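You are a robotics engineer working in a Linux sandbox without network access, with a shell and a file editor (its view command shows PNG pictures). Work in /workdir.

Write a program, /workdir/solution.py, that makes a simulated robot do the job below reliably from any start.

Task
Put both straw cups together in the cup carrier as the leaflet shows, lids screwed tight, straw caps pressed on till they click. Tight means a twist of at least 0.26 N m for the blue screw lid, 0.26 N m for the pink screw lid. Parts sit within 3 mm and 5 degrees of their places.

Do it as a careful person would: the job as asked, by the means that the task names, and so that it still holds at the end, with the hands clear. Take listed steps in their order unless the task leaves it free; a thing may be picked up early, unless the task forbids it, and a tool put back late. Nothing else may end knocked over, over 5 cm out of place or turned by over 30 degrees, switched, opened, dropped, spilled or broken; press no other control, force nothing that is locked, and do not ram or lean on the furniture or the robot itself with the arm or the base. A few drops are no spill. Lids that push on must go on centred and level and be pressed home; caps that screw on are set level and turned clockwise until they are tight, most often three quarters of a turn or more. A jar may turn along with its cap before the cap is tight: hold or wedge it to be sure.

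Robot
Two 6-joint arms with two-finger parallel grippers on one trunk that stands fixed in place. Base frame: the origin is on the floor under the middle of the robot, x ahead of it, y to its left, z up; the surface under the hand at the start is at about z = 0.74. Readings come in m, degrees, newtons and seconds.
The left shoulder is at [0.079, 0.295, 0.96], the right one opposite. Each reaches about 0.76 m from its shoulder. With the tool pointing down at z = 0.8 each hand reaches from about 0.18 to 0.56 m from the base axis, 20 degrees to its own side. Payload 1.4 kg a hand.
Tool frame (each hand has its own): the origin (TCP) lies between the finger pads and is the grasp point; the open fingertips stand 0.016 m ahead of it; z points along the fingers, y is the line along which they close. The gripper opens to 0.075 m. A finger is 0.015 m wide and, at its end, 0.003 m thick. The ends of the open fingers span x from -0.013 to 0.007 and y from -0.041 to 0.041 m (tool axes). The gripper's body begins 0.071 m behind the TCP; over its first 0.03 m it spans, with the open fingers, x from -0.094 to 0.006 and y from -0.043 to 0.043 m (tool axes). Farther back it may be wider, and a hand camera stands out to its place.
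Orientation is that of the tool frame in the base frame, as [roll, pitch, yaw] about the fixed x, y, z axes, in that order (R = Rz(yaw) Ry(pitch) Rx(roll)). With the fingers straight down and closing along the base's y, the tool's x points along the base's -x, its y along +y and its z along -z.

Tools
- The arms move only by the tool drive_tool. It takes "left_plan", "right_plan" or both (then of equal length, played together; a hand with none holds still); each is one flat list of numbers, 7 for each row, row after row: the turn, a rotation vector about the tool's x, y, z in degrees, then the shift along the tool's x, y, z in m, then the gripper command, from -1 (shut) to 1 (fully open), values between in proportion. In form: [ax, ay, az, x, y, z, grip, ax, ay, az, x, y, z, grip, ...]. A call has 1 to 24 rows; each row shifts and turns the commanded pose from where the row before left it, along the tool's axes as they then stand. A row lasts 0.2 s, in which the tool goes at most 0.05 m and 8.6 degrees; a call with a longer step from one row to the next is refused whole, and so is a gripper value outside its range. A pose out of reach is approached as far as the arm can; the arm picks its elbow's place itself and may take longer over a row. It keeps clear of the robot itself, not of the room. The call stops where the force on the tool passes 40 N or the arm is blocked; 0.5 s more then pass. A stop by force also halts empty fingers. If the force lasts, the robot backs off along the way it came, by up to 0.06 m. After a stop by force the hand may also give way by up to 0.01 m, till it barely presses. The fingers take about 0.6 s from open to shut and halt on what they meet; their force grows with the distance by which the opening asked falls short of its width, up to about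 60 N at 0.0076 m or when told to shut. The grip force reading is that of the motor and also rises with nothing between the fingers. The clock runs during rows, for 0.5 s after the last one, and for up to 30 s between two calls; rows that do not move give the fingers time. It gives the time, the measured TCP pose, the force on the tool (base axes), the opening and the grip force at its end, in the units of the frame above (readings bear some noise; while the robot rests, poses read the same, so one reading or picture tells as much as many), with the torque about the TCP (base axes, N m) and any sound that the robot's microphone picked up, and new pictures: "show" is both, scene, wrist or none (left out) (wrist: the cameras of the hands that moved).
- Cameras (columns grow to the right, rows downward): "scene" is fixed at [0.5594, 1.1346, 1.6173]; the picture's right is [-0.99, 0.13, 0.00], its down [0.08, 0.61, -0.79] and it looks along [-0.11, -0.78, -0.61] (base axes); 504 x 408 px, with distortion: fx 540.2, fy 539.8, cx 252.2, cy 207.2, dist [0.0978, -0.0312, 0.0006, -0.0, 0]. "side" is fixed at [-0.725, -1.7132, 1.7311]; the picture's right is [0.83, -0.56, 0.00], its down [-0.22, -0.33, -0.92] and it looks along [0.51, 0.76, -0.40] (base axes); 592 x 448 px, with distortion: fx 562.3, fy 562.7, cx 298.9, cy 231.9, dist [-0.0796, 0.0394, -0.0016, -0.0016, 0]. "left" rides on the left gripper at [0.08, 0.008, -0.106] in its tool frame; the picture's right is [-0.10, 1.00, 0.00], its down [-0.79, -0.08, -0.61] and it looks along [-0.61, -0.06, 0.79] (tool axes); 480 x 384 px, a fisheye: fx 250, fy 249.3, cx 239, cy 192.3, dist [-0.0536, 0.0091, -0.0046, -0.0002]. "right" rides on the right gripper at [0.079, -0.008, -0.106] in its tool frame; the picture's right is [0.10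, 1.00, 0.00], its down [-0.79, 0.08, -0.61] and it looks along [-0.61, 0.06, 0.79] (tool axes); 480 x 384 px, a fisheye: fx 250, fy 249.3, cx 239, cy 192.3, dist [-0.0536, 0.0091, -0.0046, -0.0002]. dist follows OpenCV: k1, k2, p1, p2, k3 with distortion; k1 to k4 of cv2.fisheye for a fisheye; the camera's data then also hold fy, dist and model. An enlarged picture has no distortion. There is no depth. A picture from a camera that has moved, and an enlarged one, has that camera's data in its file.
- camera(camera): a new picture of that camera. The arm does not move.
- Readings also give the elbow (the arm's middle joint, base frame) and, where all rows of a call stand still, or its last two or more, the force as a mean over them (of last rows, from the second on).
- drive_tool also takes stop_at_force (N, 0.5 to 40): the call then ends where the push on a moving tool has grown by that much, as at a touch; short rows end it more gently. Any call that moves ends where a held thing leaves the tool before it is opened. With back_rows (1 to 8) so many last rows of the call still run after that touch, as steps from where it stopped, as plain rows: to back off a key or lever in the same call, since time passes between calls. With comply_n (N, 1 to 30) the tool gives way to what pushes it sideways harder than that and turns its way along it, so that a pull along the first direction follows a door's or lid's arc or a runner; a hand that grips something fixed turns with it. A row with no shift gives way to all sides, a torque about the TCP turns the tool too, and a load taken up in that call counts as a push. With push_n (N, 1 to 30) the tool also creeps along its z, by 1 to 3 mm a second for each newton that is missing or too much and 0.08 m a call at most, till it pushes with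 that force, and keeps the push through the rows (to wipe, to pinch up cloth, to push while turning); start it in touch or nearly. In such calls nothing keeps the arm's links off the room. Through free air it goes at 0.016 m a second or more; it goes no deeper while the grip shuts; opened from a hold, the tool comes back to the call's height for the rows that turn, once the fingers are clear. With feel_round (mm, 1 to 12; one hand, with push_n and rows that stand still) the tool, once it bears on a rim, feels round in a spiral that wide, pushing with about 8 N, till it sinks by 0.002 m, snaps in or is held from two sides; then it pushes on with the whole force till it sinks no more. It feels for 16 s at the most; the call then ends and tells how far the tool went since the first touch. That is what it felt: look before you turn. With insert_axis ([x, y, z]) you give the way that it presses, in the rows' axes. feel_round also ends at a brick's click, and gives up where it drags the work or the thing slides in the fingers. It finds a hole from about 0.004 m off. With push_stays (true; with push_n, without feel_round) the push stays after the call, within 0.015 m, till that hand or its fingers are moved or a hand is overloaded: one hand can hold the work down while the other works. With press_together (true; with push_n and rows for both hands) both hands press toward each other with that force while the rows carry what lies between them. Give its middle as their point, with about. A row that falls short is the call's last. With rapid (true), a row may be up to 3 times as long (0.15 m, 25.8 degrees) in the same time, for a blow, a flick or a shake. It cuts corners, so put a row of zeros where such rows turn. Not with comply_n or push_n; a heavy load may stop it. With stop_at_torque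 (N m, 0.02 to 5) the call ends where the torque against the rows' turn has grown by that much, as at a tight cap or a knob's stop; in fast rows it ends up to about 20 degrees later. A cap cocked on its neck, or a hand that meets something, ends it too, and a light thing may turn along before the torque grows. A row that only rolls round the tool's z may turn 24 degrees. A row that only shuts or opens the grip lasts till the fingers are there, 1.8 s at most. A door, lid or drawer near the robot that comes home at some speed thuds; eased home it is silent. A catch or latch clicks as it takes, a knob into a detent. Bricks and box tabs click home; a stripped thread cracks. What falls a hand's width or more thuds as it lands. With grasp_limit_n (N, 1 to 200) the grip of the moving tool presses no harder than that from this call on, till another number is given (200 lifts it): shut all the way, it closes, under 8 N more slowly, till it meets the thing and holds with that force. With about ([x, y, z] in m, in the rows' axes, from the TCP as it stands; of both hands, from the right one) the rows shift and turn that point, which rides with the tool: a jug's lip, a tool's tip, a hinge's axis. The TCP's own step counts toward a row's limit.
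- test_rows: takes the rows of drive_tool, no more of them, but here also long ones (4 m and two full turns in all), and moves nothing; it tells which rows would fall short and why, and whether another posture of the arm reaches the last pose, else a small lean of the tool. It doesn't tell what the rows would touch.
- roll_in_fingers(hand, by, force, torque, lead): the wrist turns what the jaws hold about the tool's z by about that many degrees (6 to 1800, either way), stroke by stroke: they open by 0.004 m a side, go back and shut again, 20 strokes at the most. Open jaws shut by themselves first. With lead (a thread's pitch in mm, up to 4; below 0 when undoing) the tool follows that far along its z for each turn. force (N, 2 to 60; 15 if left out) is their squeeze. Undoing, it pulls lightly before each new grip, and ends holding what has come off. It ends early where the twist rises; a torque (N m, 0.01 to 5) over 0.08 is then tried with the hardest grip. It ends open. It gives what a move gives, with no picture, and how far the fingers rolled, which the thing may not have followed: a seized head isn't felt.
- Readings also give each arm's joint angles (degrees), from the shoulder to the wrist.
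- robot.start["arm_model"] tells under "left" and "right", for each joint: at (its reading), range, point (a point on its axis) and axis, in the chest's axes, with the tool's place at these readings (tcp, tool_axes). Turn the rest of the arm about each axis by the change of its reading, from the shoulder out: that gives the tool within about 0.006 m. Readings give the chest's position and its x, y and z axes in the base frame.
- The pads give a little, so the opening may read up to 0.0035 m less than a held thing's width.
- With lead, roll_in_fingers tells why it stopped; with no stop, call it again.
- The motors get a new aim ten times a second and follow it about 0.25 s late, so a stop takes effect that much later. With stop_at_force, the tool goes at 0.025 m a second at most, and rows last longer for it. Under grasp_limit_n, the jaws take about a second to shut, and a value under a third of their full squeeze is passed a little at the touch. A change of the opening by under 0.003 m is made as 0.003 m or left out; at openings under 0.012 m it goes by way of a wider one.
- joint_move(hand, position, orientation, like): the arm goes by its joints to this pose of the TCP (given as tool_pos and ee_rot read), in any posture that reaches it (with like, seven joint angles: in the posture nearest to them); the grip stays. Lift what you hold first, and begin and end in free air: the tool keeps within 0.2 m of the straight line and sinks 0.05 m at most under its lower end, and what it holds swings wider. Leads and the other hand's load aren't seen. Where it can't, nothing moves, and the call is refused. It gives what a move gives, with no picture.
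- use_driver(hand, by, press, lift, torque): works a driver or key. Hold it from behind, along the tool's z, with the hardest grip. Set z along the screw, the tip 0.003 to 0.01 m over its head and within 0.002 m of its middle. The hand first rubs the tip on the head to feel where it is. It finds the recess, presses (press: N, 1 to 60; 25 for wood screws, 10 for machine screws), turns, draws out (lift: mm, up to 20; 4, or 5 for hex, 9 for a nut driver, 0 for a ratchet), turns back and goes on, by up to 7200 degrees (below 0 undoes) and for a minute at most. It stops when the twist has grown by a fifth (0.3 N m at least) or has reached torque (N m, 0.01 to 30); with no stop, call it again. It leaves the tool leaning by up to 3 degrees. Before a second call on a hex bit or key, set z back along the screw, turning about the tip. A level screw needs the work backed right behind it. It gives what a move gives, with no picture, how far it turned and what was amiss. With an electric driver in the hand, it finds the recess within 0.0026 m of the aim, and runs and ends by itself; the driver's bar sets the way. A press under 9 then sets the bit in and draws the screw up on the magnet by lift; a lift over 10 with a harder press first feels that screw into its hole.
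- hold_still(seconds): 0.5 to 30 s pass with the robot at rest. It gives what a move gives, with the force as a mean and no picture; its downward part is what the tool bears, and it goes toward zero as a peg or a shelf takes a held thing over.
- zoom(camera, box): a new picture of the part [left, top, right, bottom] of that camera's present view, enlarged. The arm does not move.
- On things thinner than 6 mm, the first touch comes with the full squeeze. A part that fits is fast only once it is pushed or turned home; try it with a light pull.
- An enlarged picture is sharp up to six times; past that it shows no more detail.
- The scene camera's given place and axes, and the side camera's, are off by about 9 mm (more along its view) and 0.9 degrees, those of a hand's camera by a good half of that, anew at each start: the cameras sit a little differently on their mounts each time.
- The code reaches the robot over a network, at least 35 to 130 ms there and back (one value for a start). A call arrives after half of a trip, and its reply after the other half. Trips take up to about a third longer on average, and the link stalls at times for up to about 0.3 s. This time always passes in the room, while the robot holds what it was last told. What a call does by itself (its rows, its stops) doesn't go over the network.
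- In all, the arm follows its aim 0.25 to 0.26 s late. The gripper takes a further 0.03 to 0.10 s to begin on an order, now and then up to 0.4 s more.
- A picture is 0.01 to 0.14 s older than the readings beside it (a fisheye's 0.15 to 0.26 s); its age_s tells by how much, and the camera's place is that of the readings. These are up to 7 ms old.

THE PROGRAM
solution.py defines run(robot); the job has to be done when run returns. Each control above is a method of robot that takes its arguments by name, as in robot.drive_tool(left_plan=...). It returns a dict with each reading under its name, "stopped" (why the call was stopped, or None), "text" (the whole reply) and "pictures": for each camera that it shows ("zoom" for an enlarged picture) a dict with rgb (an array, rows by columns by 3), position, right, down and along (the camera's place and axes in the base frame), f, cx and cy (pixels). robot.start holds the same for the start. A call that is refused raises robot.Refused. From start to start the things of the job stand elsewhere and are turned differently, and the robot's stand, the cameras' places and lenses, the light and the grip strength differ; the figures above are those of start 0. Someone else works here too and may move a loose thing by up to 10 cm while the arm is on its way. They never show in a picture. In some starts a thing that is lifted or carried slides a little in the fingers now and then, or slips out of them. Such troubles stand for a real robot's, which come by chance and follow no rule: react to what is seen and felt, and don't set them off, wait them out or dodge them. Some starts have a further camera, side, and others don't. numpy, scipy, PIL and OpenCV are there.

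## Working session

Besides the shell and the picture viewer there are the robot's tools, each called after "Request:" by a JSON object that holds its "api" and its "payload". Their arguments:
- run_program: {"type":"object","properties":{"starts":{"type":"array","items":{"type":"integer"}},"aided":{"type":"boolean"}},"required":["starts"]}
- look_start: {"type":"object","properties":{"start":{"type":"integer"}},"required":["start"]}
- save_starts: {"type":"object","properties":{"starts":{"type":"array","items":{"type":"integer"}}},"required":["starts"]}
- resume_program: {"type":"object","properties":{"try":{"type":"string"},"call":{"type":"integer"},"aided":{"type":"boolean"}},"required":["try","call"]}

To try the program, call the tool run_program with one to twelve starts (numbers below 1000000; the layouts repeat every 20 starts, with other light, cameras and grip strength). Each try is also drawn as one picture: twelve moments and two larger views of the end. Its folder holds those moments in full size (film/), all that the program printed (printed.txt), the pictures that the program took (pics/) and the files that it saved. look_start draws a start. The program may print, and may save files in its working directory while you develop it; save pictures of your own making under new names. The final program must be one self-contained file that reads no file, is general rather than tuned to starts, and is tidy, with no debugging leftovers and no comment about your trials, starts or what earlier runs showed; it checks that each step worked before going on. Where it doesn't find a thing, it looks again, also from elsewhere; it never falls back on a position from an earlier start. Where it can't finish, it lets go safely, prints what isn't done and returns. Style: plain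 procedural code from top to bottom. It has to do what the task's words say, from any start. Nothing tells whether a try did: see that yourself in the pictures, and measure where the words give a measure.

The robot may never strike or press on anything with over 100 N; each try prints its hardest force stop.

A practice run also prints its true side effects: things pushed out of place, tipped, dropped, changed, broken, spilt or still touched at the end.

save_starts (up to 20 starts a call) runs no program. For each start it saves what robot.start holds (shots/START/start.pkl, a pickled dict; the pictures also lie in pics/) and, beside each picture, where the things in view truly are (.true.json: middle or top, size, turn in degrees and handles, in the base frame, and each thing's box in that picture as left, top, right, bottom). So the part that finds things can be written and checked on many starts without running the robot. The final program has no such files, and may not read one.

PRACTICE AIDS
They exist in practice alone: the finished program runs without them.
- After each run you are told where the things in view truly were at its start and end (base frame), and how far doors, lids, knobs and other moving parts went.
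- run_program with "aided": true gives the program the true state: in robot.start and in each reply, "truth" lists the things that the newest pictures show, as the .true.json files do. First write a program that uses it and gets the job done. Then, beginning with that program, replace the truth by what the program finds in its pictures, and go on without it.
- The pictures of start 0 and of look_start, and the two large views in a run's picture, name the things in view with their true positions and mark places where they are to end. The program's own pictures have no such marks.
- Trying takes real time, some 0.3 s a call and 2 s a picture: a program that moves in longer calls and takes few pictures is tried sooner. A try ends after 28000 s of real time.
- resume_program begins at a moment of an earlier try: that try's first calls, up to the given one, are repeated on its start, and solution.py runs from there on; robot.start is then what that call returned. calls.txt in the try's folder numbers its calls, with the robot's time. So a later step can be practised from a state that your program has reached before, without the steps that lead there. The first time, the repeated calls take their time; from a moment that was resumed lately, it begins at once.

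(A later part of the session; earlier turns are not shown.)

```bash
cd /workdir; cat src/b_vision.py
```

```text
# ---------------------------------------------------------------- shapes (mm)
# Round parts: the outer profile as (radius, height), from the bottom up, and the radius of the dark
# bore in the top (of a cap, in the bottom).

PROFILE = {
    "bumper": [(28.3, 0), (29.55, 1.9), (29.55, 32)],
    "cup": [(24, 0), (26, 2), (26, 82), (23.9, 82), (23.9, 94)],
    "basket": [(16.5, 0), (19, 2.5), (19, 69.6), (23.5, 69.6), (23.5, 79)],
    "lid": [(29, 0), (29, 22.4), (27.3, 24.8), (9.6, 24.8), (9, 30)],
    "straw": [(3.95, 0), (3.95, 111.5), (6.75, 111.5), (6.75, 114.5), (3.95, 114.5), (3.95, 129), (3.3, 130)],
    "cap": [(9, 0), (9, 19), (5.1, 24)],
}
BORE = {"bumper": 26.6, "cup": 20.45, "basket": 17, "lid": 6.2, "straw": 2.65, "cap": 4.2}
# Where a cup's stripes and a basket's rows of slots begin and end, and where the basket's wall is whole.
STRIPES = (47.9, 52.4, 56.9, 61.4, 65.9, 70.4)
SLOTS = (7.7, 22.7, 27.7, 42.7, 47.7, 62.7)
UNSLOTTED = (3.7, 5.4, 24.5, 25.9, 44.5, 45.9, 64.8, 66.3, 67.8)
CARRIER = (100, 49, 16.6)
POCKET = (52, 3, 30.5)
LABEL = (24, -44.7, -31.4)
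STAND = (60, 30, 40)
LEAFLET = (210, 300, 30)
LEAFLET_DISC = (64, 137.5, 52, 21)
EXTENT = {"bumper": 0.034, "cup": 0.054, "basket": 0.046, "lid": 0.033, "straw": 0.066, "cap": 0.016,
          "carrier": 0.113, "stand": 0.075, "leaflet": 0.37}
CHANNEL = {"blue": 0, "pink": 1, "white": 2, "wood": 3}

# A finger, as (x, y beyond half the opening, z) in the tool frame.
FINGER_EDGE = [(7.3, 7.3, -14.4), (7.6, 1.85, 13.6), (5.8, 0.2, 15.4), (-5.5, 0.0, 14.6), (-33.1, 0.9, -17.3)]
FINGER_BASE = [(4, 4, -56), (7, 25, -45), (7, 31, -66), (6, 7, -70), (-60, 5, -62), (-60, 31, -66)]
CAMERA_AT = np.array([0.0795, 0.0078, -0.1055])
FAINT_GRAIN = 0.0004
SLOT_GRAIN = 0.0009
SWELL = 0.00015

edge_cache = {}


def ring(radius, height, middle=(0, 0)):
    """Points on a level circle, and the radial directions there."""
    turn = np.linspace(0, 2 * np.pi, int(max(28, 2.2 * radius)), endpoint=False)
    radial = np.c_[np.cos(turn), np.sin(turn), 0 * turn]
    return radius * radial + [*middle, height], radial


def samples(points, along, inward, channel, face, other=None, grain=1, dashed=False):
    """Edge samples. With two faces they count where the outline runs, else where the face shows.

    Fine edges have a grain (m): they count only in a close fit, and where a pixel is smaller than that.
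    Dashed ones count in any fit, but only where they are found.
    """
    columns = [points, along, inward, face, face if other is None else other]
    flags = [channel, other is not None, grain, dashed]
    return np.hstack([np.broadcast_to(c, points.shape) for c in columns] + [np.tile(flags, (len(points), 1))])


def rectangle(x0, x1, y0, y1, height, channel, spacing, sign=1):
    corners = np.array([(x0, y0, height), (x1, y0, height), (x1, y1, height), (x0, y1, height)], float)
    sides = []
    for a, b in zip(corners, np.roll(corners, -1, 0)):
        count = int(max(3, np.linalg.norm(b - a) / spacing))
        points = a + np.outer((np.arange(count) + 0.5) / count, b - a)
        sides.append(samples(points, unit(b - a), sign * np.cross(UP, unit(b - a)), channel, UP))
    return sides


def fixed_edges(kind, colour):
    """The edges of a thing that stay in place whichever way it is seen."""
    channel, light, edges = CHANNEL[colour], CHANNEL["white"], []
    if kind == "carrier":
        x, y, top = CARRIER
        edges += rectangle(-x, x, -y, y, top, light, 5)
        for name, middle in zip(COLOURS, (-POCKET[0], POCKET[0])):
            points, radial = ring(POCKET[2], top, (middle, POCKET[1]))
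            edges.append(samples(points, np.cross(UP, radial), radial, light, UP, grain=0.002))
            edges += rectangle(middle - LABEL[0], middle + LABEL[0], *LABEL[1:], top, CHANNEL[name], 3)
    elif kind == "stand":
        x, y, top = STAND
        for height, face in ((top, UP), (0, -UP)):
            for side in rectangle(-x, x, -y, y, height, channel, 4):
                edges.append(samples(side[:, :3], side[:, 3:6], side[:, 6:9] - face, channel, face, -side[:, 6:9]))
        for corner in np.array([(x, y, 0), (-x, y, 0), (x, -y, 0), (-x, -y, 0)]):
            points = corner + np.outer(np.linspace(3, top - 3, 8), UP)
            edges.append(samples(points, UP, -np.sign(corner), channel, *np.diag(np.sign(corner))[:2]))
    elif kind == "leaflet":
        for name, middle in zip(COLOURS, LEAFLET_DISC):
            points, radial = ring(LEAFLET_DISC[3], 0, (middle, LEAFLET_DISC[2]))
            edges.append(samples(points, np.cross(UP, radial), -radial, CHANNEL[name], UP))
            edges += rectangle(middle - 17, middle + 17, 18.5, 27.5, 0, CHANNEL[name], 4)
        edges += rectangle(30, 171.5, 15.5, 84.5, 0, light, 5, sign=-1)
    else:
        corners = np.array([(0, 0)] + PROFILE[kind] + [(0, PROFILE[kind][-1][1])], float)
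        runs = unit(np.diff(corners, axis=0))
        for (radius, height), before, after in zip(corners[1:-1], runs[:-1], runs[1:]):
            if before[0] * after[1] - before[1] * after[0] > 0:
                points, radial = ring(radius, height)
                a, b = (run[1] * radial - run[0] * UP for run in (before, after))
                edges.append(samples(points, np.cross(UP, radial), -a - b, channel, a, b))
        points, radial = ring(BORE[kind], corners[-1, 1] * (kind != "cap"))
        edges.append(samples(points, np.cross(UP, radial), radial, light, -UP if kind == "cap" else UP,
                             grain=FAINT_GRAIN if kind == "straw" else 1))
        for i, height in enumerate(STRIPES if kind == "cup" else ()):
            points, radial = ring(PROFILE["cup"][1][0], height)
            edges.append(samples(points, np.cross(UP, radial), UP if i % 2 else -UP, channel, radial, grain=0.0005))
        for i, height in enumerate(SLOTS if kind == "basket" else ()):
            points, radial = ring(PROFILE["basket"][1][0], height)
            edges.append(samples(points, np.cross(UP, radial), UP if i % 2 else -UP, channel, radial,
                                 grain=SLOT_GRAIN, dashed=True))
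    return np.vstack(edges)


def close_basket(thing, eye):
    """Whether a thing is a basket so near that its slots stand out more than its outline."""
    return thing["kind"] == "basket" and np.linalg.norm(thing["pose"][0] - eye) < 0.25


def edges_of(thing, eye):
    """A thing's edges as seen from a point: places, directions, inward vectors, channels and the samples' flags."""
    kind, (p, R) = thing["kind"], thing["pose"]
    key = kind, thing["colour"]
    if key not in edge_cache:
        edge_cache[key] = fixed_edges(*key)
    edges, slotted, eye = edge_cache[key], close_basket(thing, eye), 1000 * R.T @ (eye - p)
    view = unit(eye - edges[:, :3])
    a, b = (view * edges[:, 9:12]).sum(1), (view * edges[:, 12:15]).sum(1)
    edges = [edges[np.where(edges[:, 16] > 0, a * b < 0, a > 0.2)]]
    profile = PROFILE.get(kind, [])
    for (radius, low), (radius_above, high) in zip(profile, profile[1:]):
        if radius == radius_above and np.hypot(*eye[:2]) > 1.3 * radius:
            count = int(max(3, min(high - low, 60) / 2.5))
            heights = low + (high - low) * (np.arange(count) + 0.5) / count
            if slotted and low < SLOTS[0]:
                heights = np.array(UNSLOTTED)
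            for sign in (-1, 1):
                turn = np.arctan2(eye[1], eye[0]) + sign * np.arccos(radius / np.hypot(*eye[:2]))
                radial = np.array([np.cos(turn), np.sin(turn), 0])
                edges.append(samples(radius * radial + np.outer(heights, UP), UP, -radial,
                                     CHANNEL[thing["colour"]], radial, radial))
    edges = np.vstack(edges)
    return (p + edges[:, :3] @ (thing.get("squeeze", np.eye(3)) @ R).T / 1000, edges[:, 3:6] @ R.T,
            edges[:, 6:9] @ R.T, edges[:, 15].astype(int), edges[:, 16] > 0, edges[:, 17], edges[:, 18] > 0)


def solids(kind):
    """A thing as cylinders (radius, low, high) or as one box (low corner, high corner)."""
    if kind in PROFILE:
        profile = PROFILE[kind]
        return [((r0 + r1) / 2000, z0 / 1000, z1 / 1000)
                for (r0, z0), (r1, z1) in zip(profile, profile[1:]) if z1 > z0]
    if kind == "leaflet":
        return [(np.array([-LEAFLET[0], 0, -6]) / 1000, np.array([LEAFLET[0], LEAFLET[1], 0]) / 1000)]
    size = np.array(CARRIER if kind == "carrier" else STAND) / 1000
    return [(size * [-1, -1, 0], size)]


def middle(thing):
    kind = thing["kind"]
    return point_on(thing["pose"], PROFILE[kind][-1][1] / 2000 if kind in PROFILE else 0.008)


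def hidden(points, eye, among):
    """Which points have one of these things between them and the eye."""
    covered, sights, skin = np.zeros(len(points), bool), unit(points - eye), 0.0005
    for thing in among:
        toward = middle(thing) - eye
        near = np.flatnonzero(sights @ toward > np.sqrt(max(0, toward @ toward - EXTENT[thing["kind"]] ** 2)))
        if not len(near):
            continue
        p, R = thing["pose"]
        R = np.linalg.solve(thing["squeeze"], R) if "squeeze" in thing else R
        start, ray = (points[near] - p) @ R, (eye - points[near]) @ R + 1e-9
        for solid in solids(thing["kind"]):
            if len(solid) == 2:
                a, b = (solid[0] + skin - start) / ray, (solid[1] - skin - start) / ray
                enter, leave = np.minimum(a, b).max(1), np.maximum(a, b).min(1)
            else:
                radius, low, high = solid
                a, b = (low + skin / 2 - start[:, 2]) / ray[:, 2], (high - skin / 2 - start[:, 2]) / ray[:, 2]
                run = (ray[:, :2] ** 2).sum(1)
                closest = -(start[:, :2] * ray[:, :2]).sum(1) / run
                half = np.sqrt(np.maximum(closest ** 2 - ((start[:, :2] ** 2).sum(1) - (radius - skin) ** 2) / run, 0))
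                enter = np.maximum(np.minimum(a, b), closest - half)
                leave = np.minimum(np.maximum(a, b), closest + half)
            covered[near] |= np.minimum(leave, 1) > np.maximum(enter, 0) + 1e-6
    return covered


def behind_spheres(points, eye, spheres):
    sights, toward = points - eye, spheres[:, :3] - eye
    nearest = np.clip(unit(sights) @ toward.T, 0, np.linalg.norm(sights, axis=1)[:, None])
    return ((toward ** 2).sum(1) - 2 * nearest * (unit(sights) @ toward.T) + nearest ** 2 < spheres[:, 3] ** 2).any(1)


# ---------------------------------------------------------------- pictures

def nominal_mount(hand):
    s = SIDE[hand]
    return CAMERA_AT * [1, s, 1], about("z", 90 + 5.6 * s) @ about("x", -37.74)


def project(picture, points):
    """Pixels of points given in the camera's frame."""
    x, y, z = points.T
    if picture.get("model") == "fisheye":
        off = np.hypot(x, y) + 1e-12
        turn = np.minimum(np.arctan2(off, z), 1.6)
        scale = turn * np.polyval([*picture["dist"][::-1], 1], turn ** 2) / off
    else:
        scale = 1 / np.maximum(z, 1e-3)
    return np.c_[picture["f"] * x * scale + picture["cx"], picture.get("fy", picture["f"]) * y * scale + picture["cy"]]


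def pixels(picture, camera, points):
    return project(picture, (np.atleast_2d(points) - camera[0]) @ camera[1])


def on_level(picture, camera, at, height):
    """Where the rays through pixels of a fisheye picture meet a level plane."""
    x, y = (at[:, 0] - picture["cx"]) / picture["f"], (at[:, 1] - picture["cy"]) / picture["fy"]
    turn = off = np.hypot(x, y) + 1e-9
    for _ in range(5):
        turn = off / np.polyval([*picture["dist"][::-1], 1], turn ** 2)
    rays = np.c_[np.sin(turn) * x / off, np.sin(turn) * y / off, np.cos(turn)] @ camera[1].T
    return camera[0] + rays * (height - camera[0][2]) / np.minimum(rays[:, 2:], -1e-3)


def finger_points(outline, gap, side):
    return (np.array(outline) + [0, 500 * gap, 0]) * [1, side, 1] / 1000


def free_pixels(picture, mount, gap):
    """Where a picture shows neither the hand's own gripper nor the lens's dark corners."""
    height, width = picture["rgb"].shape[:2]
    free = np.full((height, width), 255, np.uint8)
    if picture.get("model") == "fisheye":
        v, u = np.mgrid[:height, :width]
        free[np.hypot(u - picture["cx"], v - picture["cy"]) > 236] = 0
    body = np.array([(x, y, z) for x in (0.008, -0.09) for y in (-0.05, 0, 0.05) for z in (-0.068, -0.13)])
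    parts = [body]
    for side in (-1, 1):
        edge, base = finger_points(FINGER_EDGE, gap, side), finger_points(FINGER_BASE, gap, side)
        parts += [edge, np.vstack([edge[[0, 3, 4]], base])]
    for part in parts:
        part = (part[:, None] + np.linspace(0, 1, 5)[:, None, None, None] * (part - part[:, None])).reshape(-1, 3)
        hull = cv2.convexHull(np.clip(pixels(picture, mount, part), -8000, 8000).astype(np.int32))
        cv2.fillConvexPoly(free, hull, 0)
    margin = 2 * int(1.5 + picture["f"] / 200) + 1
    return cv2.erode(free, np.ones((margin, margin), np.uint8), borderValue=0) > 0


def glare(rgb):
    """How near pixels are to being burnt out, from 0 to 1."""
    return np.clip((rgb.mean(-1) - 205) / 40, 0, 1)


def prepare(picture, hand, gap):
    """A picture with even colours and a mask of the pixels that show the room."""
    arm = arms[hand]
    image = cv2.GaussianBlur(picture["rgb"].astype(np.float32), (0, 0), 0.7 if picture["f"] < 400 else 1.1)
    return dict(picture, image=image * (1 + (arm["balance"] - 1) * (1 - glare(image))[..., None]),
                free=free_pixels(picture, arm["mount"], gap))


def tones(rgb):
    """How blue, how pink, how bright and how wood-coloured pixels are; a part's edge steps by about 1."""
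    r, g, b = np.moveaxis(rgb, -1, 0)
    total, washed = r + g + b + 30, 1 + 1.7 * glare(rgb)
    return np.stack([np.clip((b - r) / total / 0.25, 0, 1),
                     np.clip((r - g + np.minimum(b - g, 0)) / total / 0.09 * washed, 0, np.clip(r / 25 - 1, 0, 1)),
                     np.log(r + g + 20) / 0.22,
                     np.clip(np.minimum(r - b, 2.2 * (g - b)) / total / 0.28, 0, 1.5)], -1)


def find_edges(picture, at, inward, channel, faint, reach):
    """Along each line across an expected edge, the offset of the best step of the right kind.

    At a faint edge, which may have its own colour behind it, any step in the shading will do.
    """
    offsets = np.arange(-np.ceil(reach) - 3, np.ceil(reach) + 3.1, 0.5)
    line = (at[:, None] + inward[:, None] * offsets[:, None]).astype(np.float32)
    rgb = cv2.remap(picture["image"], line[..., 0], line[..., 1], cv2.INTER_LINEAR, borderMode=cv2.BORDER_REPLICATE)
    free = cv2.remap(picture["free"].view(np.uint8), line[..., 0], line[..., 1], cv2.INTER_NEAREST)[:, 4:-4] > 0
    row = np.arange(len(at))
    tone = tones(rgb)[row, :, channel]
    change = rgb[:, 8:] - rgb[:, :-8]
    shading = np.linalg.norm(change, axis=2) / (np.linalg.norm(rgb[:, 4:-4], axis=2) + 40) / 0.07
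    step = np.clip(tone[:, 8:] - tone[:, :-8], faint[:, None] * np.minimum(shading, 0.8), 1.5)
    slope = ((rgb[:, 5:-3] - rgb[:, 3:-5]) * unit(change)).sum(2)
    offsets, peak = offsets[4:-4], np.zeros(step.shape, bool)
    peak[:, 1:-1] = (slope[:, 1:-1] >= slope[:, :-2]) & (slope[:, 1:-1] > np.maximum(slope[:, 2:], 1.5))
    score = peak * free * (step > 0.3) * step * np.exp(-0.5 * (offsets / reach) ** 2)
    best = np.clip(score.argmax(1), 1, len(offsets) - 2)
    before, top, after = (slope[row, best + k] for k in (-1, 0, 1))
    offset = offsets[best] + 0.25 * np.clip((before - after) / np.minimum(before - 2 * top + after, -1e-6), -1, 1)
    return offset, np.minimum(step[row, best], 1) * (score[row, best] > 0)


def measure(picture, camera, edges, reach):
    """Match edges in a picture: which are in view, their offsets and strengths, and d(offset)/d(point)."""
    points, along, inward, channel, faint = edges
    at = pixels(picture, camera, points)
    height, width = picture["free"].shape
    u, v = np.round(at).astype(int).T
    seen = picture["free"][np.clip(v, 0, height - 1), np.clip(u, 0, width - 1)]
    seen &= (points - camera[0]) @ camera[1][:, 2] > 0.02
    if not seen.any():
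        return seen, np.zeros(0), np.zeros(0), np.zeros((0, 3))
    at = at[seen]
    slopes = np.stack([pixels(picture, camera, points[seen] + d) - at for d in 1e-5 * np.eye(3)], 2) / 1e-5
    tangent = unit(np.einsum("nij,nj->ni", slopes, along[seen]))
    normal = np.c_[tangent[:, 1], -tangent[:, 0]]
    normal *= np.where(np.einsum("ni,nij,nj->n", normal, slopes, inward[seen]) < 0, -1, 1)[:, None]
    offset, strength = find_edges(picture, at, normal, channel[seen], faint[seen], reach)
    return seen, offset, strength, np.einsum("ni,nij->nj", normal, slopes)


def narrowing(widest):
    return [reach for reach in (22, 16, 12, 9, 7, 5, 4, 3, 2.5) if reach <= widest] + [2, 2]


def match(view, items, blockers, reach):
    """All matches of the items' edges in a view: points, owners, offsets, strengths and slopes."""
    camera = compose(view["tool"], view["mount"])
    parts = [edges_of(item, camera[0]) for item in items]
    owner = np.concatenate([np.full(len(part[0]), i) for i, part in enumerate(parts)])
    points, along, inward, channel, outline, grain, dashed = (np.concatenate(column) for column in zip(*parts))
    among, faint, found = [*items, *blockers], np.zeros(len(points), bool), []
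    clear = ~hidden(points, camera[0], among) & ~behind_spheres(points, camera[0], view["other"])
    for colour in {item["colour"] for item in items}:
        own = np.flatnonzero(clear & outline & (channel == CHANNEL[colour]))
        beyond = camera[0] + 3 * (points[own] - 0.0005 * unit(inward[own]) - camera[0])
        faint[own] = hidden(beyond, camera[0], [thing for thing in among if thing["colour"] == colour])
    if reach > 3:
        clear &= ((grain == 1) | dashed) & ~(faint & np.array([bool(item.get("tied")) for item in items])[owner])
    grain = np.where(faint, FAINT_GRAIN, grain) / np.linalg.norm(points - camera[0], axis=1)
    faint |= outline & np.array([close_basket(item, camera[0]) for item in items])[owner]
    for picture in view["pictures"]:
        zoom = max(1, picture["f"] / 250) ** (0.9 if reach > 3 else 0.6)
        use = np.flatnonzero(clear & (grain * picture["f"] > 1))
        seen, offset, strength, slope = measure(picture, camera, [a[use] for a in (points, along, inward, channel, faint)], reach * zoom)
        use, counts = use[seen], ~dashed[use[seen]] | (strength > 0.7)
        found.append([a[counts] for a in (points[use], owner[use], offset / zoom, strength, slope / zoom)])
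    return [np.concatenate(column) for column in zip(*found)]


def pivot_of(item):
    return point_on(item["pose"], item.get("pivot", 0))


def leverage(points, slope, pivot):
    """How the offsets at some points change with a twist about a pivot."""
    return np.c_[np.cross(points - pivot, slope), slope]


def prior_of(doubt, items):
    """The information on the tools' twists, the items' twists and how much thicker each item looks than it is."""
    blocks = [doubt] + [item["doubt"] for item in items] + [SWELL ** 2 * np.eye(len(items))]
    prior = block_diag(*[np.linalg.inv(block + 1e-12 * np.eye(len(block))) for block in blocks])
    own, index = np.eye(len(prior)), {item.get("name"): len(doubt) + 6 * i for i, item in enumerate(items)}
    for item, base in product(items, items):
        if item.get("tied") and item["on"] == base["name"]:
            a, b = index[item["name"]], index[base["name"]]
            own[a:a + 2, b:b + 2] = -np.eye(2)
            own[a + 3:a + 6, b:b + 6] = np.c_[skew(pivot_of(item) - pivot_of(base)), -np.eye(3)]
    return own.T @ prior @ own


def fit(views, doubt, items, widest, blockers=()):
    """Fit the views' tool poses and the items' poses to the pictures, in place.

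    doubt is the covariance of the tools about their "expected" poses. Each item is a thing with a covariance of its
    own under "doubt"; a "held" one moves with the first tool, a "tied" one with what it is on. The items get "shown"
    (edge samples in each view) and "fitting" (those of them that fit). Returns the covariance after the fit.
    """
    first, last = 6 * len(views), 6 * len(views) + 6 * len(items)
    prior = prior_of(doubt, items)
    riding = np.array([bool(item.get("held")) for item in items])
    total = np.r_[np.ravel([twist_between(view["expected"], view["tool"]) for view in views]), np.zeros(7 * len(items))]
    for reach in narrowing(widest):
        pivots, rows = np.array([pivot_of(item) for item in items]), []
        for v, view in enumerate(views):
            points, owner, offset, strength, slope = match(view, items, blockers, reach)
            J, each, scale = np.zeros((len(points), len(prior))), np.arange(len(points)), np.linalg.norm(slope, axis=1)
            J[:, :6] = leverage(points, slope, views[0]["tool"][0]) * riding[owner, None]
            J[:, 6 * v:6 * v + 6] -= leverage(points, slope, view["tool"][0])
            J[each[:, None], first + 6 * owner[:, None] + np.arange(6)] = leverage(points, slope, pivots[owner])
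            J[each, last + owner] = -scale
            noise = (0.2 + 0.04 * reach) ** 2 + (0.0001 * scale) ** 2
            crowd = np.maximum(1, np.bincount(owner, minlength=len(items))[owner] / 30)
            rows.append((J, offset, strength / noise / crowd, owner * len(views) + v))
        J, offset, weight, group = (np.concatenate(column) for column in zip(*rows))
        step = np.zeros(len(prior))
        for width in (1, 0.6, 0.4, 0.3, 0.3):
            robust = weight / (1 + ((offset - J @ step) / (width * reach)) ** 2) ** 2
            information = J.T @ (J * robust[:, None]) + prior
            step = np.linalg.solve(information, J.T @ (robust * offset) - prior @ total)
        total[:last] += step[:last]
        before = views[0]["tool"]
        for view, twist in zip(views, step[:first].reshape(-1, 6)):
            view["tool"] = twisted(view["tool"], twist)
        for item, pivot, twist, rides in zip(items, pivots, step[first:last].reshape(-1, 6), riding):
            turn = rot(twist[:3])
            item["pose"] = pivot + twist[3:] + turn @ (item["pose"][0] - pivot), turn @ item["pose"][1]
            if rides:
                item["pose"] = compose(views[0]["tool"], compose(inverse(before), item["pose"]))
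    fitting = (weight > 0) & (abs(offset - J @ step) < 1)
    for key, which in (("shown", group), ("fitting", group[fitting])):
        for item, counts in zip(items, np.bincount(which, minlength=len(items) * len(views)).reshape(len(items), -1)):
            item[key] = counts
    return np.linalg.inv(information)[:last, :last]


def support(item):
    return item["fitting"].sum() / max(1, item["shown"].sum())


def finger_edges(gap):
    rows = []
    for side in (-1, 1):
        corners = finger_points(FINGER_EDGE, gap, side)
        inside = corners[[0, 1, 3, 4]].mean(0)
        for a, b, count in zip(corners, corners[1:], (24, 6, 10, 24)):
            points = a + np.outer((np.arange(count) + 0.5) / count, b - a)
            rows.append(np.c_[points, np.tile(unit(b - a), (count, 1)), points - inside])
    rows = np.vstack(rows)
    return rows[:, :3], rows[:, 3:6], rows[:, 6:], np.full(len(rows), CHANNEL["white"]), np.zeros(len(rows), bool)


def calibrate_camera(hand, pictures, gap):
    """Find the camera's colour cast, and its true place on the hand from the open fingers."""
    mount = nominal_mount(hand)
    free = free_pixels(pictures[0], mount, gap)
    free[170:] = False
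    grey = np.median(np.concatenate([picture["rgb"][free] for picture in pictures]), axis=0)
    arms[hand]["balance"] = (grey.mean() / grey).astype(np.float32)
    brightest = np.max([picture["rgb"] for picture in pictures], axis=0).astype(np.float32)
    image = cv2.GaussianBlur(np.minimum(brightest, 0.8 * grey.mean()), (0, 0), 0.7)
    picture = dict(pictures[0], image=image, free=np.ones(free.shape, bool))
    edges, total = finger_edges(gap), np.zeros(6)
    prior = np.diag(np.r_[np.radians([0.35] * 3), [0.004] * 3] ** -2.0)
    for reach in narrowing(16):
        seen, offset, strength, slope = measure(picture, mount, edges, reach)
        J, step = -leverage(edges[0][seen], slope, mount[0]), np.zeros(6)
        for width in (1, 0.6, 0.4, 0.3):
            weight = strength / (1 + ((offset - J @ step) / (width * reach)) ** 2) / (0.25 * reach) ** 2
            step = np.linalg.solve(J.T @ (J * weight[:, None]) + prior, J.T @ (weight * offset) - prior @ total)
        mount, total = twisted(mount, step), total + step
    arms[hand]["mount"] = mount
    return np.mean((strength > 0) & (abs(offset) < 1))
```

```bash
cd /workdir; cat src/d_look.py src/e_find.py
```

```text
# ---------------------------------------------------------------- keeping the map up to date
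# Each thing has a pose with a covariance ("doubt") and may rest "on" another, be "held" by a
# hand or be "lost". A held part's pose in the hand is as uncertain as it is "loose". A part that
# is "home" has only its play, in millimetres; a straw can also sway about the hole in its lid.
# One camera can't tell how far off a slender part is, so both hands look at those.

PLAY = {"bumper": 0.55, "cup": 0.25, "basket": 0.9, "lid": 0.2, "straw": 0.6, "cap": 0.3}
STRAW_PIVOT = 0.079
SLENDER = ("straw", "cap")


def doubt_of(turn, shift, axes=np.eye(3)):
    """A covariance from spreads in degrees about, and millimetres along, some axes."""
    spread = np.kron(np.eye(2), axes) * np.r_[np.radians(turn), np.array(shift) / 1000]
    return spread @ spread.T


def upright(thing):
    return thing["pose"][1][2, 2] > 0.7


def freedom(thing, shift, turn=0.3):
    """The covariance of a thing that may have slid by so many millimetres on what bears it."""
    kind = thing["kind"]
    lean = 0.8 if kind == "straw" and thing["on"] == "stand" else 0
    if kind in PROFILE and upright(thing):
        turn = 0
    return doubt_of([lean, lean, turn], [shift, shift, 0.1])


def stack_under(name):
    """The names of a thing and of all that bears it."""
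    return [name] + stack_under(things[name]["on"]) if name else []


def lost(name):
    return any(things[other]["lost"] for other in stack_under(name))


def carried(name):
    return any(things[other]["held"] for other in stack_under(name))


def known(hand=""):
    """The things whose place is known; of carried ones, only that in this hand."""
    return {name: thing for name, thing in things.items() if not lost(name) and (thing["held"] == hand or not carried(name))}


def put(name, pose):
    """Give a thing a new pose; what it bears goes along."""
    change = compose(pose, inverse(things[name]["pose"]))
    if things[name]["kind"] in PROFILE:
        change = pose[0] - things[name]["pose"][0], np.eye(3)
    for other, thing in things.items():
        if name in stack_under(other)[1:]:
            thing["pose"] = compose(change, thing["pose"])
    things[name]["pose"] = pose


def jostled(name, shift=1.5):
    """Allow for a push on all that stands together with a thing."""
    for other, thing in things.items():
        if stack_under(other)[-1] == stack_under(name)[-1]:
            sway = 1.5 * shift * (thing["kind"] == "straw" and thing["home"] and other in stack_under(name))
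            thing["doubt"] = thing["doubt"] + freedom(thing, shift, shift) + doubt_of([sway, sway, 0], [0] * 3)


def take_view(robot, hand, spots=()):
    """The hand camera's picture once the arm is at rest, with enlargements of spots given as (point, radius)."""
    arm = arms[hand]
    for _ in range(3):
        pictures = [robot.camera(camera=hand)["pictures"][hand]]
        place, axes = compose(tool_at(hand, arm["q"]), nominal_mount(hand))
        if angle(pictures[0]["along"], axes[:, 2]) < 0.3 and np.linalg.norm(pictures[0]["position"] - place) < 0.0016:
            break
        send(robot, {hand: []})
    camera = compose(true_pose(hand), arm["mount"])
    height, width = pictures[0]["rgb"].shape[:2]
    for point, radius in spots:
        u, v = pixels(pictures[0], camera, point)[0]
        half = np.clip(pictures[0]["f"] * radius / np.linalg.norm(point - camera[0]), 40, 110)
        box = [int(np.clip(value, 0, limit)) for value, limit in
               ((u - half, width), (v - half, height), (u + half, width), (v + half, height))]
        if min(box[2] - box[0], box[3] - box[1]) > 45:
            pictures.append(robot.zoom(camera=hand, box=box)["pictures"]["zoom"])
    return view_of(hand, pictures)


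def view_of(hand, pictures):
    arm, other = arms[hand], other_hand(hand)
    body, fingers = arm_spheres(other, joints_for(other, true_pose(other)), arms[other]["gap"])
    spheres = np.vstack([body + [0, 0, 0, 0.004], fingers + [0, 0, 0, 0.0015]])
    read = tool_at(hand, arm["q"])
    return dict(hand=hand, posture=posture(hand, arm["q"]), read=read, gap=arm["gap"], raw=pictures,
                other=spheres[np.linalg.norm(spheres[:, :3] - read[0], axis=1) < 0.3])


def made_ready(views):
    """Prepare the views' pictures and set their tool poses as expected. Returns those poses' covariance."""
    twists, doubt = errors_at([view["posture"] for view in views])
    for view, twist in zip(views, twists):
        if "pictures" not in view:
            view["pictures"] = [prepare(picture, view["hand"], view["gap"]) for picture in view["raw"]]
        view["mount"] = arms[view["hand"]]["mount"]
        view["tool"] = view["expected"] = twisted(view["read"], twist)
    return doubt + np.kron(np.eye(len(views)), doubt_of([0.25] * 3, [1.2] * 3))


def fixes_from(views, doubt, after):
    """What a fit, with these covariances before and after, tells of each arm's error."""
    fixes = []
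    for i, view in enumerate(views):
        own = np.s_[6 * i:6 * i + 6, 6 * i:6 * i + 6]
        information = np.linalg.inv(after[own]) - np.linalg.inv(doubt[own])
        surprise = np.linalg.solve(doubt[own], twist_between(view["expected"], view["tool"]))
        fixes.append(dict(view["posture"], information=information,
                          evidence=information @ twist_between(view["read"], view["tool"]) + surprise))
    return fixes


def trial_item(views, name, slide=0, turn=0):
    """A copy of a thing to be fitted; a held one may have slid or turned between the fingers."""
    item, view, both = dict(things[name], name=name), views[0], len(views) > 1
    kind = item["kind"]
    if item["home"] and not item["held"]:
        doubt = freedom(item, PLAY[kind]) + doubt_of([0] * 3, UP * (kind == "lid"))
        if kind == "straw":
            doubt[:2, :2] = item["doubt"][:2, :2] + np.radians(0.6 if both else 0.1) ** 2 * np.eye(2)
        return dict(item, tied=True, doubt=doubt, pivot=STRAW_PIVOT * (kind == "straw"))
    if not item["held"]:
        return dict(item, doubt=item["doubt"] + freedom(item, 0.3, 0.1))
    (p, R), turned, loose = item["in_hand"], about("y", turn), max(item["loose"], 0.5 * both)
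    item["pose"] = compose(view["tool"], (PINCH * UP + turned @ (p - slide * R[:, 2] - PINCH * UP), turned @ R))
    axis, jaws = item["pose"][1][:, 2], view["tool"][1][:, 1]
    blind = unit(pivot_of(item) - compose(view["tool"], view["mount"])[0]) * (kind in SLENDER and not both)
    across = block_diag(np.eye(3) - np.outer(axis, axis), np.eye(3) - np.outer(blind, blind))
    turns, shifts = ([0.15, 0.5 * both, 0.15], [0.6, 0.08, 0.6]) if kind == "cap" else ([0.4, 1.5, 0.4], [0.6, 0.3, 0.6])
    item["doubt"] = loose ** 2 * across @ doubt_of(turns, shifts, view["tool"][1]) @ across
    if kind == "bumper":
        item["squeeze"] = np.eye(3) - np.outer(jaws, jaws) * max(0, 1 - view["gap"] / WIDTH["bumper"])
    return item


def find_in_hand(view, name):
    """Try several ways in which a held part may have slipped, and keep the one that fits best."""
    doubt, best, others = made_ready([view]), None, list(known().values())
    slips = [(slide, 0) for slide in (0, 0.005, 0.011, -0.005)]
    slips += [(0, turn) for turn in (5, -5, 13, -13, 25, -25) if things[name]["kind"] != "cap"]
    for slide, turn in slips:
        item = trial_item([view], name, slide, turn)
        fit([dict(view)], doubt, [item], 7, others)
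        if best is None or merit(item) > merit(best) + 0.08:
            best = item
        if support(best) > 0.75:
            break
    trace("   in hand", name, round(support(best), 2), best["shown"], slide, turn)
    if support(best) > 0.3:
        things[name]["in_hand"] = compose(inverse(view["tool"]), best["pose"])


def find_nearby(view, name, others):
    """Seek a thing a little way from where it was. Returns whether it is there."""
    thing = things[name]
    item = dict(thing, doubt=thing["doubt"] + freedom(thing, 6, 3))
    fit([dict(view, expected=view["tool"])], doubt_of([0.1] * 3, [0.5] * 3), [item], 16, others)
    if support(item) < 0.5 or item["shown"][0] < 20:
        return False
    put(name, item["pose"])
    jostled(name, 2)
    return True


def take_in(views):
    """Correct the map and the arms' errors from views, and mark as lost what is clearly not where it was.

    What the first view's hand holds is fitted too. Returns the names of the things that are seen.
    """
    present, held = known(views[0]["hand"]), held_by(views[0]["hand"])
    blockers = [present.pop("leaflet")] if "leaflet" in present else []
    names = sorted(present, key=lambda name: len(stack_under(name)))
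    for name in names:
        if things[name]["home"] and not things[name]["held"]:
            things[name]["pose"] = home_pose(name)
    if held and things[held]["loose"] > 1:
        find_in_hand(views[0], held)
    missing, widest, seen = {}, 7, []
    for _ in range(4):
        doubt = made_ready(views)
        items = [trial_item(views, name) for name in names if not set(stack_under(name)) & set(missing)]
        if not items:
            return seen
        after = fit(views, doubt, items, widest, blockers)
        poor = [item for item in items if item["shown"].sum() >= 24 and support(item) < 0.3 and not item.get("tied")]
        fitting, shown = (sum(item[key] for item in items) for key in ("fitting", "shown"))
        if poor and widest == 7 and (fitting < 0.4 * shown).any():
            widest = 16
            continue
        for item in poor:
            others = blockers + [other for other in items if other is not item]
            if item["held"] or not find_nearby(views[item["shown"].argmax()], item["name"], others):
                missing[item["name"]] = item
        if not poor:
            break
    trace("   missing", {name: (item["shown"], round(support(item), 2)) for name, item in missing.items()}) if missing else 0
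    learn(fixes_from(views, doubt, after))
    for i, item in enumerate(items, len(views)):
        name, shown = item["name"], item["shown"].sum() >= 10 and support(item) >= 0.3
        seen += [name] * bool(shown)
        if shown and item["held"]:
            things[name].update(pose=item["pose"], in_hand=compose(inverse(views[0]["tool"]), item["pose"]), loose=0.05)
        elif shown or "carrier" in stack_under(name) and (item.get("tied") or not item["on"]):
            put(name, item["pose"])
            things[name]["doubt"] = after[6 * i:6 * i + 6, 6 * i:6 * i + 6]
    for name, item in missing.items():
        if seen and item["shown"].sum() >= 40 and support(item) < 0.17 and not item["on"] and not item["held"]:
            things[name]["lost"] = True
    return seen


def look(robot, hand, *spots):
    """Take a hand's view into the map, and the other's if that is watching. Returns the names of the things seen."""
    hands = [hand] + [other_hand(hand)] * arms[other_hand(hand)]["watching"]
    return take_in([take_view(robot, each, spots) for each in hands])


# ---------------------------------------------------------------- finding things

WANTED = {"carrier": ("carrier", "white"), "stand": ("stand", "wood"), "leaflet": ("leaflet", "white"),
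          **{f"{colour} {kind}": (kind, "white" if kind == "basket" else colour) for colour in COLOURS for kind in PROFILE}}
BASE = {f"{colour} {kind}": f"{colour} {base}" if base else "carrier" for colour in COLOURS
        for kind, base in zip(PROFILE, (None, "bumper", "cup", "cup", "lid", "straw"))}
WORK_AREA = (np.array([0.18, -0.64]), np.array([0.85, 0.64]))
LYING_LEAN = {"basket": 3.7, "straw": 1.4}
LEAFLET_LEAN = 60
STRAW_HOLE = np.array([0.03, 0, 0.005])
# Where the left hand first looks from, the right one opposite: x, y, z, tip outward, turn.
SURVEY = [(0.34, 0.39, 0.975, 0, 0), (0.48, 0.37, 0.99, 15, 0), (0.47, 0.14, 0.99, 15, 0),
          (0.35, 0.13, 0.98, 0, 0), (0.36, 0.17, 0.95, 10, -75)]
SEARCH_SPOTS = [np.array([x, y, TABLE]) for x in (0.28, 0.46, 0.64) for y in (-0.5, -0.25, 0, 0.25, 0.5)]


def resting(kind, spot, heading=0, tip=0):
    """The pose of a round part on the table, tipped by 0, 90 or 180 degrees toward a heading."""
    radii, heights = np.transpose(PROFILE[kind]) / 1000
    R = about("z", heading) @ about("y", tip - (tip == 90) * LYING_LEAN.get(kind, 0))
    lowest = (heights * R[2, 2] - radii * np.hypot(*R[:2, 2])).min()
    return np.array([*(spot[:2] - R[:2, 2] * heights[-1] / 2), TABLE - lowest]), R


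def patches(view, colour, height):
    """The patches of a colour as they would lie at a height: middle, area and heading of each."""
    picture, camera = view["pictures"][0], compose(view["tool"], view["mount"])
    if colour not in picture:
        tone = tones(picture["image"])[..., CHANNEL[colour]]
        if colour == "white":
            tone = cv2.morphologyEx(tone, cv2.MORPH_TOPHAT, np.ones((13, 13)))
        picture[colour] = []
        for level in (0.35, 0.6, 0.9):
            mask = cv2.morphologyEx(((tone > level) & picture["free"]).view(np.uint8), cv2.MORPH_CLOSE, np.ones((5, 5)))
            outlines = cv2.findContours(mask, cv2.RETR_LIST, cv2.CHAIN_APPROX_SIMPLE)[0]
            picture[colour] += [outline[:, 0] for outline in outlines if cv2.contourArea(outline) > 20]
    for outline in picture[colour]:
        points = on_level(picture, camera, outline, TABLE + height)[:, :2]
        m = cv2.moments(cv2.convexHull(1000 * points.astype(np.float32)))
        spot = np.array([m["m10"], m["m01"]]) / max(m["m00"], 1) / 1000
        slant = np.linalg.norm(spot - camera[0][:2]) / (camera[0][2] - TABLE - height)
        if slant < 1.6 and (spot > WORK_AREA[0]).all() and (spot < WORK_AREA[1]).all():
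            yield spot, m["m00"], np.degrees(np.arctan2(2 * m["mu11"], m["mu20"] - m["mu02"])) / 2, slant


def guesses(view, kind, colour, tips):
    """Poses that a thing may have, going by the patches of colour in a view."""
    if kind == "carrier":
        for label, side in zip(COLOURS, (-1, 1)):
            for spot, area, heading, _ in patches(view, label, CARRIER[2] / 1000):
                for R in (about("z", heading), about("z", heading + 180)) if 300 < area < 1000 else ():
                    yield np.r_[spot, TABLE] - R @ [side * POCKET[0] / 1000, np.mean(LABEL[1:]) / 1000, 0], R
    elif kind == "leaflet":
        R = about("z", -90) @ about("x", LEAFLET_LEAN)
        for label, across in zip(COLOURS, LEAFLET_DISC):
            disc = R @ [across / 1000, LEAFLET_DISC[2] / 1000, 0]
            for spot, area, _, _ in patches(view, label, disc[2]):
                if 1000 < area < 5000 and spot[0] > 0.55:
                    yield np.r_[spot - disc[:2], TABLE], R
    elif kind == "stand":
        for spot, area, heading, _ in patches(view, colour, STAND[2] / 2000):
            if 5000 < area < 18000:
                R = about("z", heading)
                yield np.r_[spot, TABLE], R @ about("z", 180 * (R[:, 0] @ things["stand"]["pose"][1][:, 0] < 0))
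    else:
        width, length = 2 * max(PROFILE[kind])[0], PROFILE[kind][-1][1]
        for tip in tips:
            for spot, area, heading, slant in patches(view, colour, (width if tip == 90 else length) / 2000):
                if tip == 90 and 0.4 < area / (width * length * np.hypot(1, slant)) < 1.7:
                    for turn in range(0, 360, 180 if length > 1.5 * width else 60):
                        yield resting(kind, spot, heading + turn, tip)
                elif tip != 90 and kind != "straw" and 0.45 < area / (0.79 * width ** 2 + width * length * slant) < 1.5:
                    yield resting(kind, spot, 0, tip)
        for spot, area, _, _ in patches(view, colour, length / 1000) if kind in ("cup", "basket") and 0 in tips else ():
            if 0.3 < area / (0.79 * width ** 2) < 1.4:
                yield resting(kind, spot)


def perches(name):
    """What a part may rest on other than the table, and its poses there."""
    kind, base = things[name]["kind"], BASE.get(name)
    if kind == "straw" and not lost("stand"):
        for side in (-1, 1):
            yield "stand", (compose(things["stand"]["pose"], (STRAW_HOLE * [side, 1, 1], np.eye(3)))[0], np.eye(3))
    if "in_hand" in things[name] and not lost(base):
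        for lift in (0, ENTRY[kind] / 2, ENTRY[kind]):
            yield base, shifted(seat_of(name), lift * UP)


def overlaps(item):
    """Whether an item on the table stands where a known thing does."""
    spot = np.r_[middle(item), 0.004][None]
    return not item["on"] and any(distances(spot, boxes_of({name: thing})).min() < 0 for name, thing in known().items())


def search(views, name, tips=(0,)):
    """Fit a thing wherever the views suggest it. Returns the fitted items that hold up."""
    made_ready(views)
    (kind, colour), tried, found = WANTED[name], [], []
    axis, others = 2 if kind in PROFILE else 0, list(known(views[0]["hand"]).values())
    for on, pose in [*perches(name), *((None, pose) for view in views for pose in guesses(view, kind, colour, tips))]:
        item = dict(kind=kind, colour=colour, pose=pose, on=on, pivot=PROFILE[kind][-1][1] / 2000 if axis else 0)
        if overlaps(item) or not on and any(np.linalg.norm(pose[0] - p) < 0.012 and angle(pose[1][:, axis], R[:, axis]) < 25
                                            for p, R in tried):
            continue
        item["doubt"] = freedom(item, 1.5 if on else 12, 20) + (on == BASE.get(name, "")) * doubt_of([4, 4, 0], [2, 2, 4])
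        near = sorted(views, key=lambda view: -in_sight(view, item))
        tried.append(pose)
        for count in (1, 4)[:len(views)]:
            item.update(pose=pose, views=[dict(view) for view in near[:count]])
            fit(item["views"], made_ready(item["views"]), [item], 5 if on == "stand" else 12, others)
            if support(item) < 0.3 or overlaps(item):
                break
        else:
            found.append(dict(item, name=name))
        tried.append(item["pose"])
    return found


def in_sight(view, thing):
    """A measure of how well a view shows a thing."""
    camera, picture = compose(view["tool"], view["mount"]), view["pictures"][0]
    points = edges_of(thing, camera[0])[0][::4]
    u, v = np.clip(pixels(picture, camera, points), 0, np.array(picture["free"].shape[::-1]) - 1).astype(int).T
    clear = picture["free"][v, u] & ~hidden(points, camera[0], known().values())
    return clear.sum() / max(1, len(clear)) / np.linalg.norm(middle(thing) - camera[0])


def merit(item):
    """How well an item fits; those on the neighbouring tables count for less."""
    return item["fitting"].sum() / (item["shown"].sum() + 40) - 4 * max(0, abs(item["pose"][0][1]) - 0.57)


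def anchor(views):
    """Find the carrier with each hand, which ties both to one map. Returns whether that worked."""
    best = []
    for hand in HANDS:
        found = [item for view in views if view["hand"] == hand for item in search([view], "carrier")]
        best.append(max(found, key=merit, default=None))
        if best[-1] is None or merit(best[-1]) < 0.45:
            return False
    things["carrier"].update(pose=best[0]["pose"], lost=False, doubt=freedom(best[0], 0.1, 0.1))
    for item in best:
        view = item["views"][0]
        tool = compose(things["carrier"]["pose"], compose(inverse(item["pose"]), view["tool"]))
        doubt = made_ready([view])
        view["tool"] = tool
        learn(fixes_from([view], doubt, fit([view], doubt, [dict(things["carrier"])], 5)))
    return True


def refit(views, widest):
    """Fit all known things and the views together, and learn the arms' errors anew from that."""
    made_ready(views)
    for view in views:
        view["expected"] = view["read"]
    postures, present = [view["posture"] for view in views], known().values()
    items = [dict(thing, doubt=freedom(thing, 40, 10)) for thing in present]
    doubt = covariance(postures, postures)
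    information = np.linalg.inv(fit(views, doubt, items, widest))
    information[:len(doubt), :len(doubt)] -= np.linalg.inv(doubt + 1e-12 * np.eye(len(doubt)))
    blocks = [information[i:i + 6, i:i + 6] for i in range(0, len(information), 6)]
    errors.clear()
    learn([dict(view["posture"], information=block, evidence=block @ twist_between(view["read"], view["tool"]))
           for view, block in zip(views, blocks)])
    for thing, item, block in zip(present, items, blocks[len(views):]):
        thing.update(pose=item["pose"], doubt=np.linalg.inv(block) + freedom(thing, 1, 0.5))


def identify(views, names, tips=None):
    """Put into the map those of some lost things that the views show, the surest first."""
    found = []
    for name in names:
        found += search(views, name, tips or ((90,) if things[name]["kind"] == "cap" else (0,)))
    for item in sorted(found, key=lambda item: -merit(item) - 0.06 * (upright(item) and item["kind"] != "cap")):
        name = item["name"]
        trace("   cand", name, item["on"], item["pose"][0], item["pose"][1][:, 2], round(merit(item), 2), item["shown"])
        if things[name]["lost"] and merit(item) > 0.4 and not overlaps(item):
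            put(name, item["pose"])
            things[name].update(on=item["on"], lost=False, home=False, sought=False, pivot=0, doubt=freedom(item, 3, 5))
            jostled(name)


def survey(robot):
    """Look over the table with both hands and make the map."""
    for name, (kind, colour) in WANTED.items():
        things[name] = dict(kind=kind, colour=colour, pose=(np.array([0.45, 0, 0]), np.eye(3)), doubt=np.zeros((6, 6)),
                            on=None, held=None, lost=True, home=False, tried=[], turned=0, pressed=0)
    views = [view_of(hand, [robot.start["pictures"][hand]]) for hand in HANDS]
    for offset in (0, -0.03, 0.02):
        for x, y, z, tip, turn in SURVEY:
            goals = {hand: (np.array([x + offset, y * SIDE[hand], z + abs(offset)]),
                            about("z", turn * SIDE[hand]) @ about("y", -tip) @ FINGERS_DOWN) for hand in HANDS}
            move_freely(robot, {hand: dense([arms[hand]["q"], joints_for(hand, goals[hand])]) for hand in HANDS}, still=2)
            views += [take_view(robot, hand) for hand in HANDS]
        for hand in HANDS:
            calibrate_camera(hand, [view["raw"][0] for view in views if view["hand"] == hand], WIDE_OPEN)
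        if anchor(views):
            break
    else:
        raise Trouble("the carrier is nowhere to be seen")
    refit(views, 12)
    for kinds in (("leaflet", "stand", "cup", "bumper", "lid"), ("leaflet", "stand", *PROFILE)):
        identify(views, [name for name, thing in things.items() if thing["lost"] and thing["kind"] in kinds])
        refit(views, 7)


def outlooks(hand, spot, world):
    """Tool poses that give a close view of a spot: for each, what speaks against it, the pose and the camera's place."""
    others = [thing for thing in known().values() if np.linalg.norm(middle(thing) - spot) > 0.01]
    load, out = load_spheres(hand), spot - arm_base(hand)
    for tip, turn, distance in product((0, 15, 30, 42, 55), (0, -20, 20, -40, 40, -80, 80), (0.19, 0.23, 0.28, 0.34, 0.41)):
        R = about("z", np.degrees(np.arctan2(out[1], out[0])) + turn) @ about("y", -tip) @ FINGERS_DOWN
        eye = spot - distance * R @ about("y", -13)[:, 2]
        pose = eye - R @ arms[hand]["mount"][0], R
        cost, (q,) = joint_strain(hand, [pose])
        if cost < np.inf and pose[0][2] > TABLE + 0.16 and clearance(hand, q, arms[hand]["gap"], world, load=load) > 0.025:
            yield cost + 40 * distance + 6 * hidden(spot[None], eye, others)[0] + abs(q - arms[hand]["q"]).max() / 60, pose, eye


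def outlook(spot):
    """The hand and the tool pose that give the best close view of a spot."""
    hands = [hand for hand in HANDS if held_by(hand)] or HANDS
    options = [(cost, hand, pose) for hand in hands for cost, pose, _ in outlooks(hand, spot, obstacles(hand))]
    return min(options, key=lambda option: option[0], default=(0, None, None))[1:]


def stand_by(robot, name):
    """Have the idle hand watch a held part over its seat from another side."""
    holder, seat, options = things[name]["held"], seat_of(name), []
    hand, spot = other_hand(holder), point_on(seat, PROFILE[things[name]["kind"]][-1][1] / 1000)
    world, drop = obstacles(hand, parked=False), np.r_[seat[0] - held_pose(name)[0], 0]
    world["arm"] = [np.vstack([spheres, spheres + drop]) + [0, 0, 0, 0.015] for spheres in world["arm"]]
    first_sight = unit(spot - compose(true_pose(holder), arms[holder]["mount"])[0])
    for cost, pose, eye in outlooks(hand, spot, world):
        cost += 12 * (unit(spot - eye) @ first_sight) ** 2 + ((angle(eye - spot, UP) - 58) / 12) ** 2
        options.append((cost + 10 * behind_spheres(spot[None], eye, world["arm"][0])[0], pose))
    if options:
        travel(robot, hand, min(options, key=lambda option: option[0])[1])
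        arms[hand]["watching"] = True
    trace("stand by", hand, len(options), *[(round(min(o[0] for o in options), 1), round(np.linalg.norm(e - spot), 2), round(angle(e - spot, UP)), round(angle(spot - e, first_sight))) for e in [compose(true_pose(hand), arms[hand]["mount"])[0]] if options])


def find(robot, name):
    """Look for a thing, first where it was and then all over the table, until a close view shows it."""
    thing = things[name]
    spots = sorted(SEARCH_SPOTS, key=lambda spot: np.linalg.norm(spot - middle(thing)))
    if middle(thing)[2] > TABLE:
        spots.insert(0, middle(thing))
    for _ in range(len(spots)):
        spot = spots.pop(0)
        hand, pose = outlook(spot)
        if hand:
            park(robot, other_hand(hand))
            travel(robot, hand, pose)
            thing["lost"] = True
            view = take_view(robot, hand, [(spot, EXTENT[thing["kind"]] + 0.025)])
            take_in([view])
            identify([view], [name], (0, 90, 180))
        if not thing["lost"]:
            if np.linalg.norm(middle(thing) - spot) < 0.02:
                return
            spots.insert(0, middle(thing))
    raise Trouble(f"the {name} is nowhere to be seen")
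```

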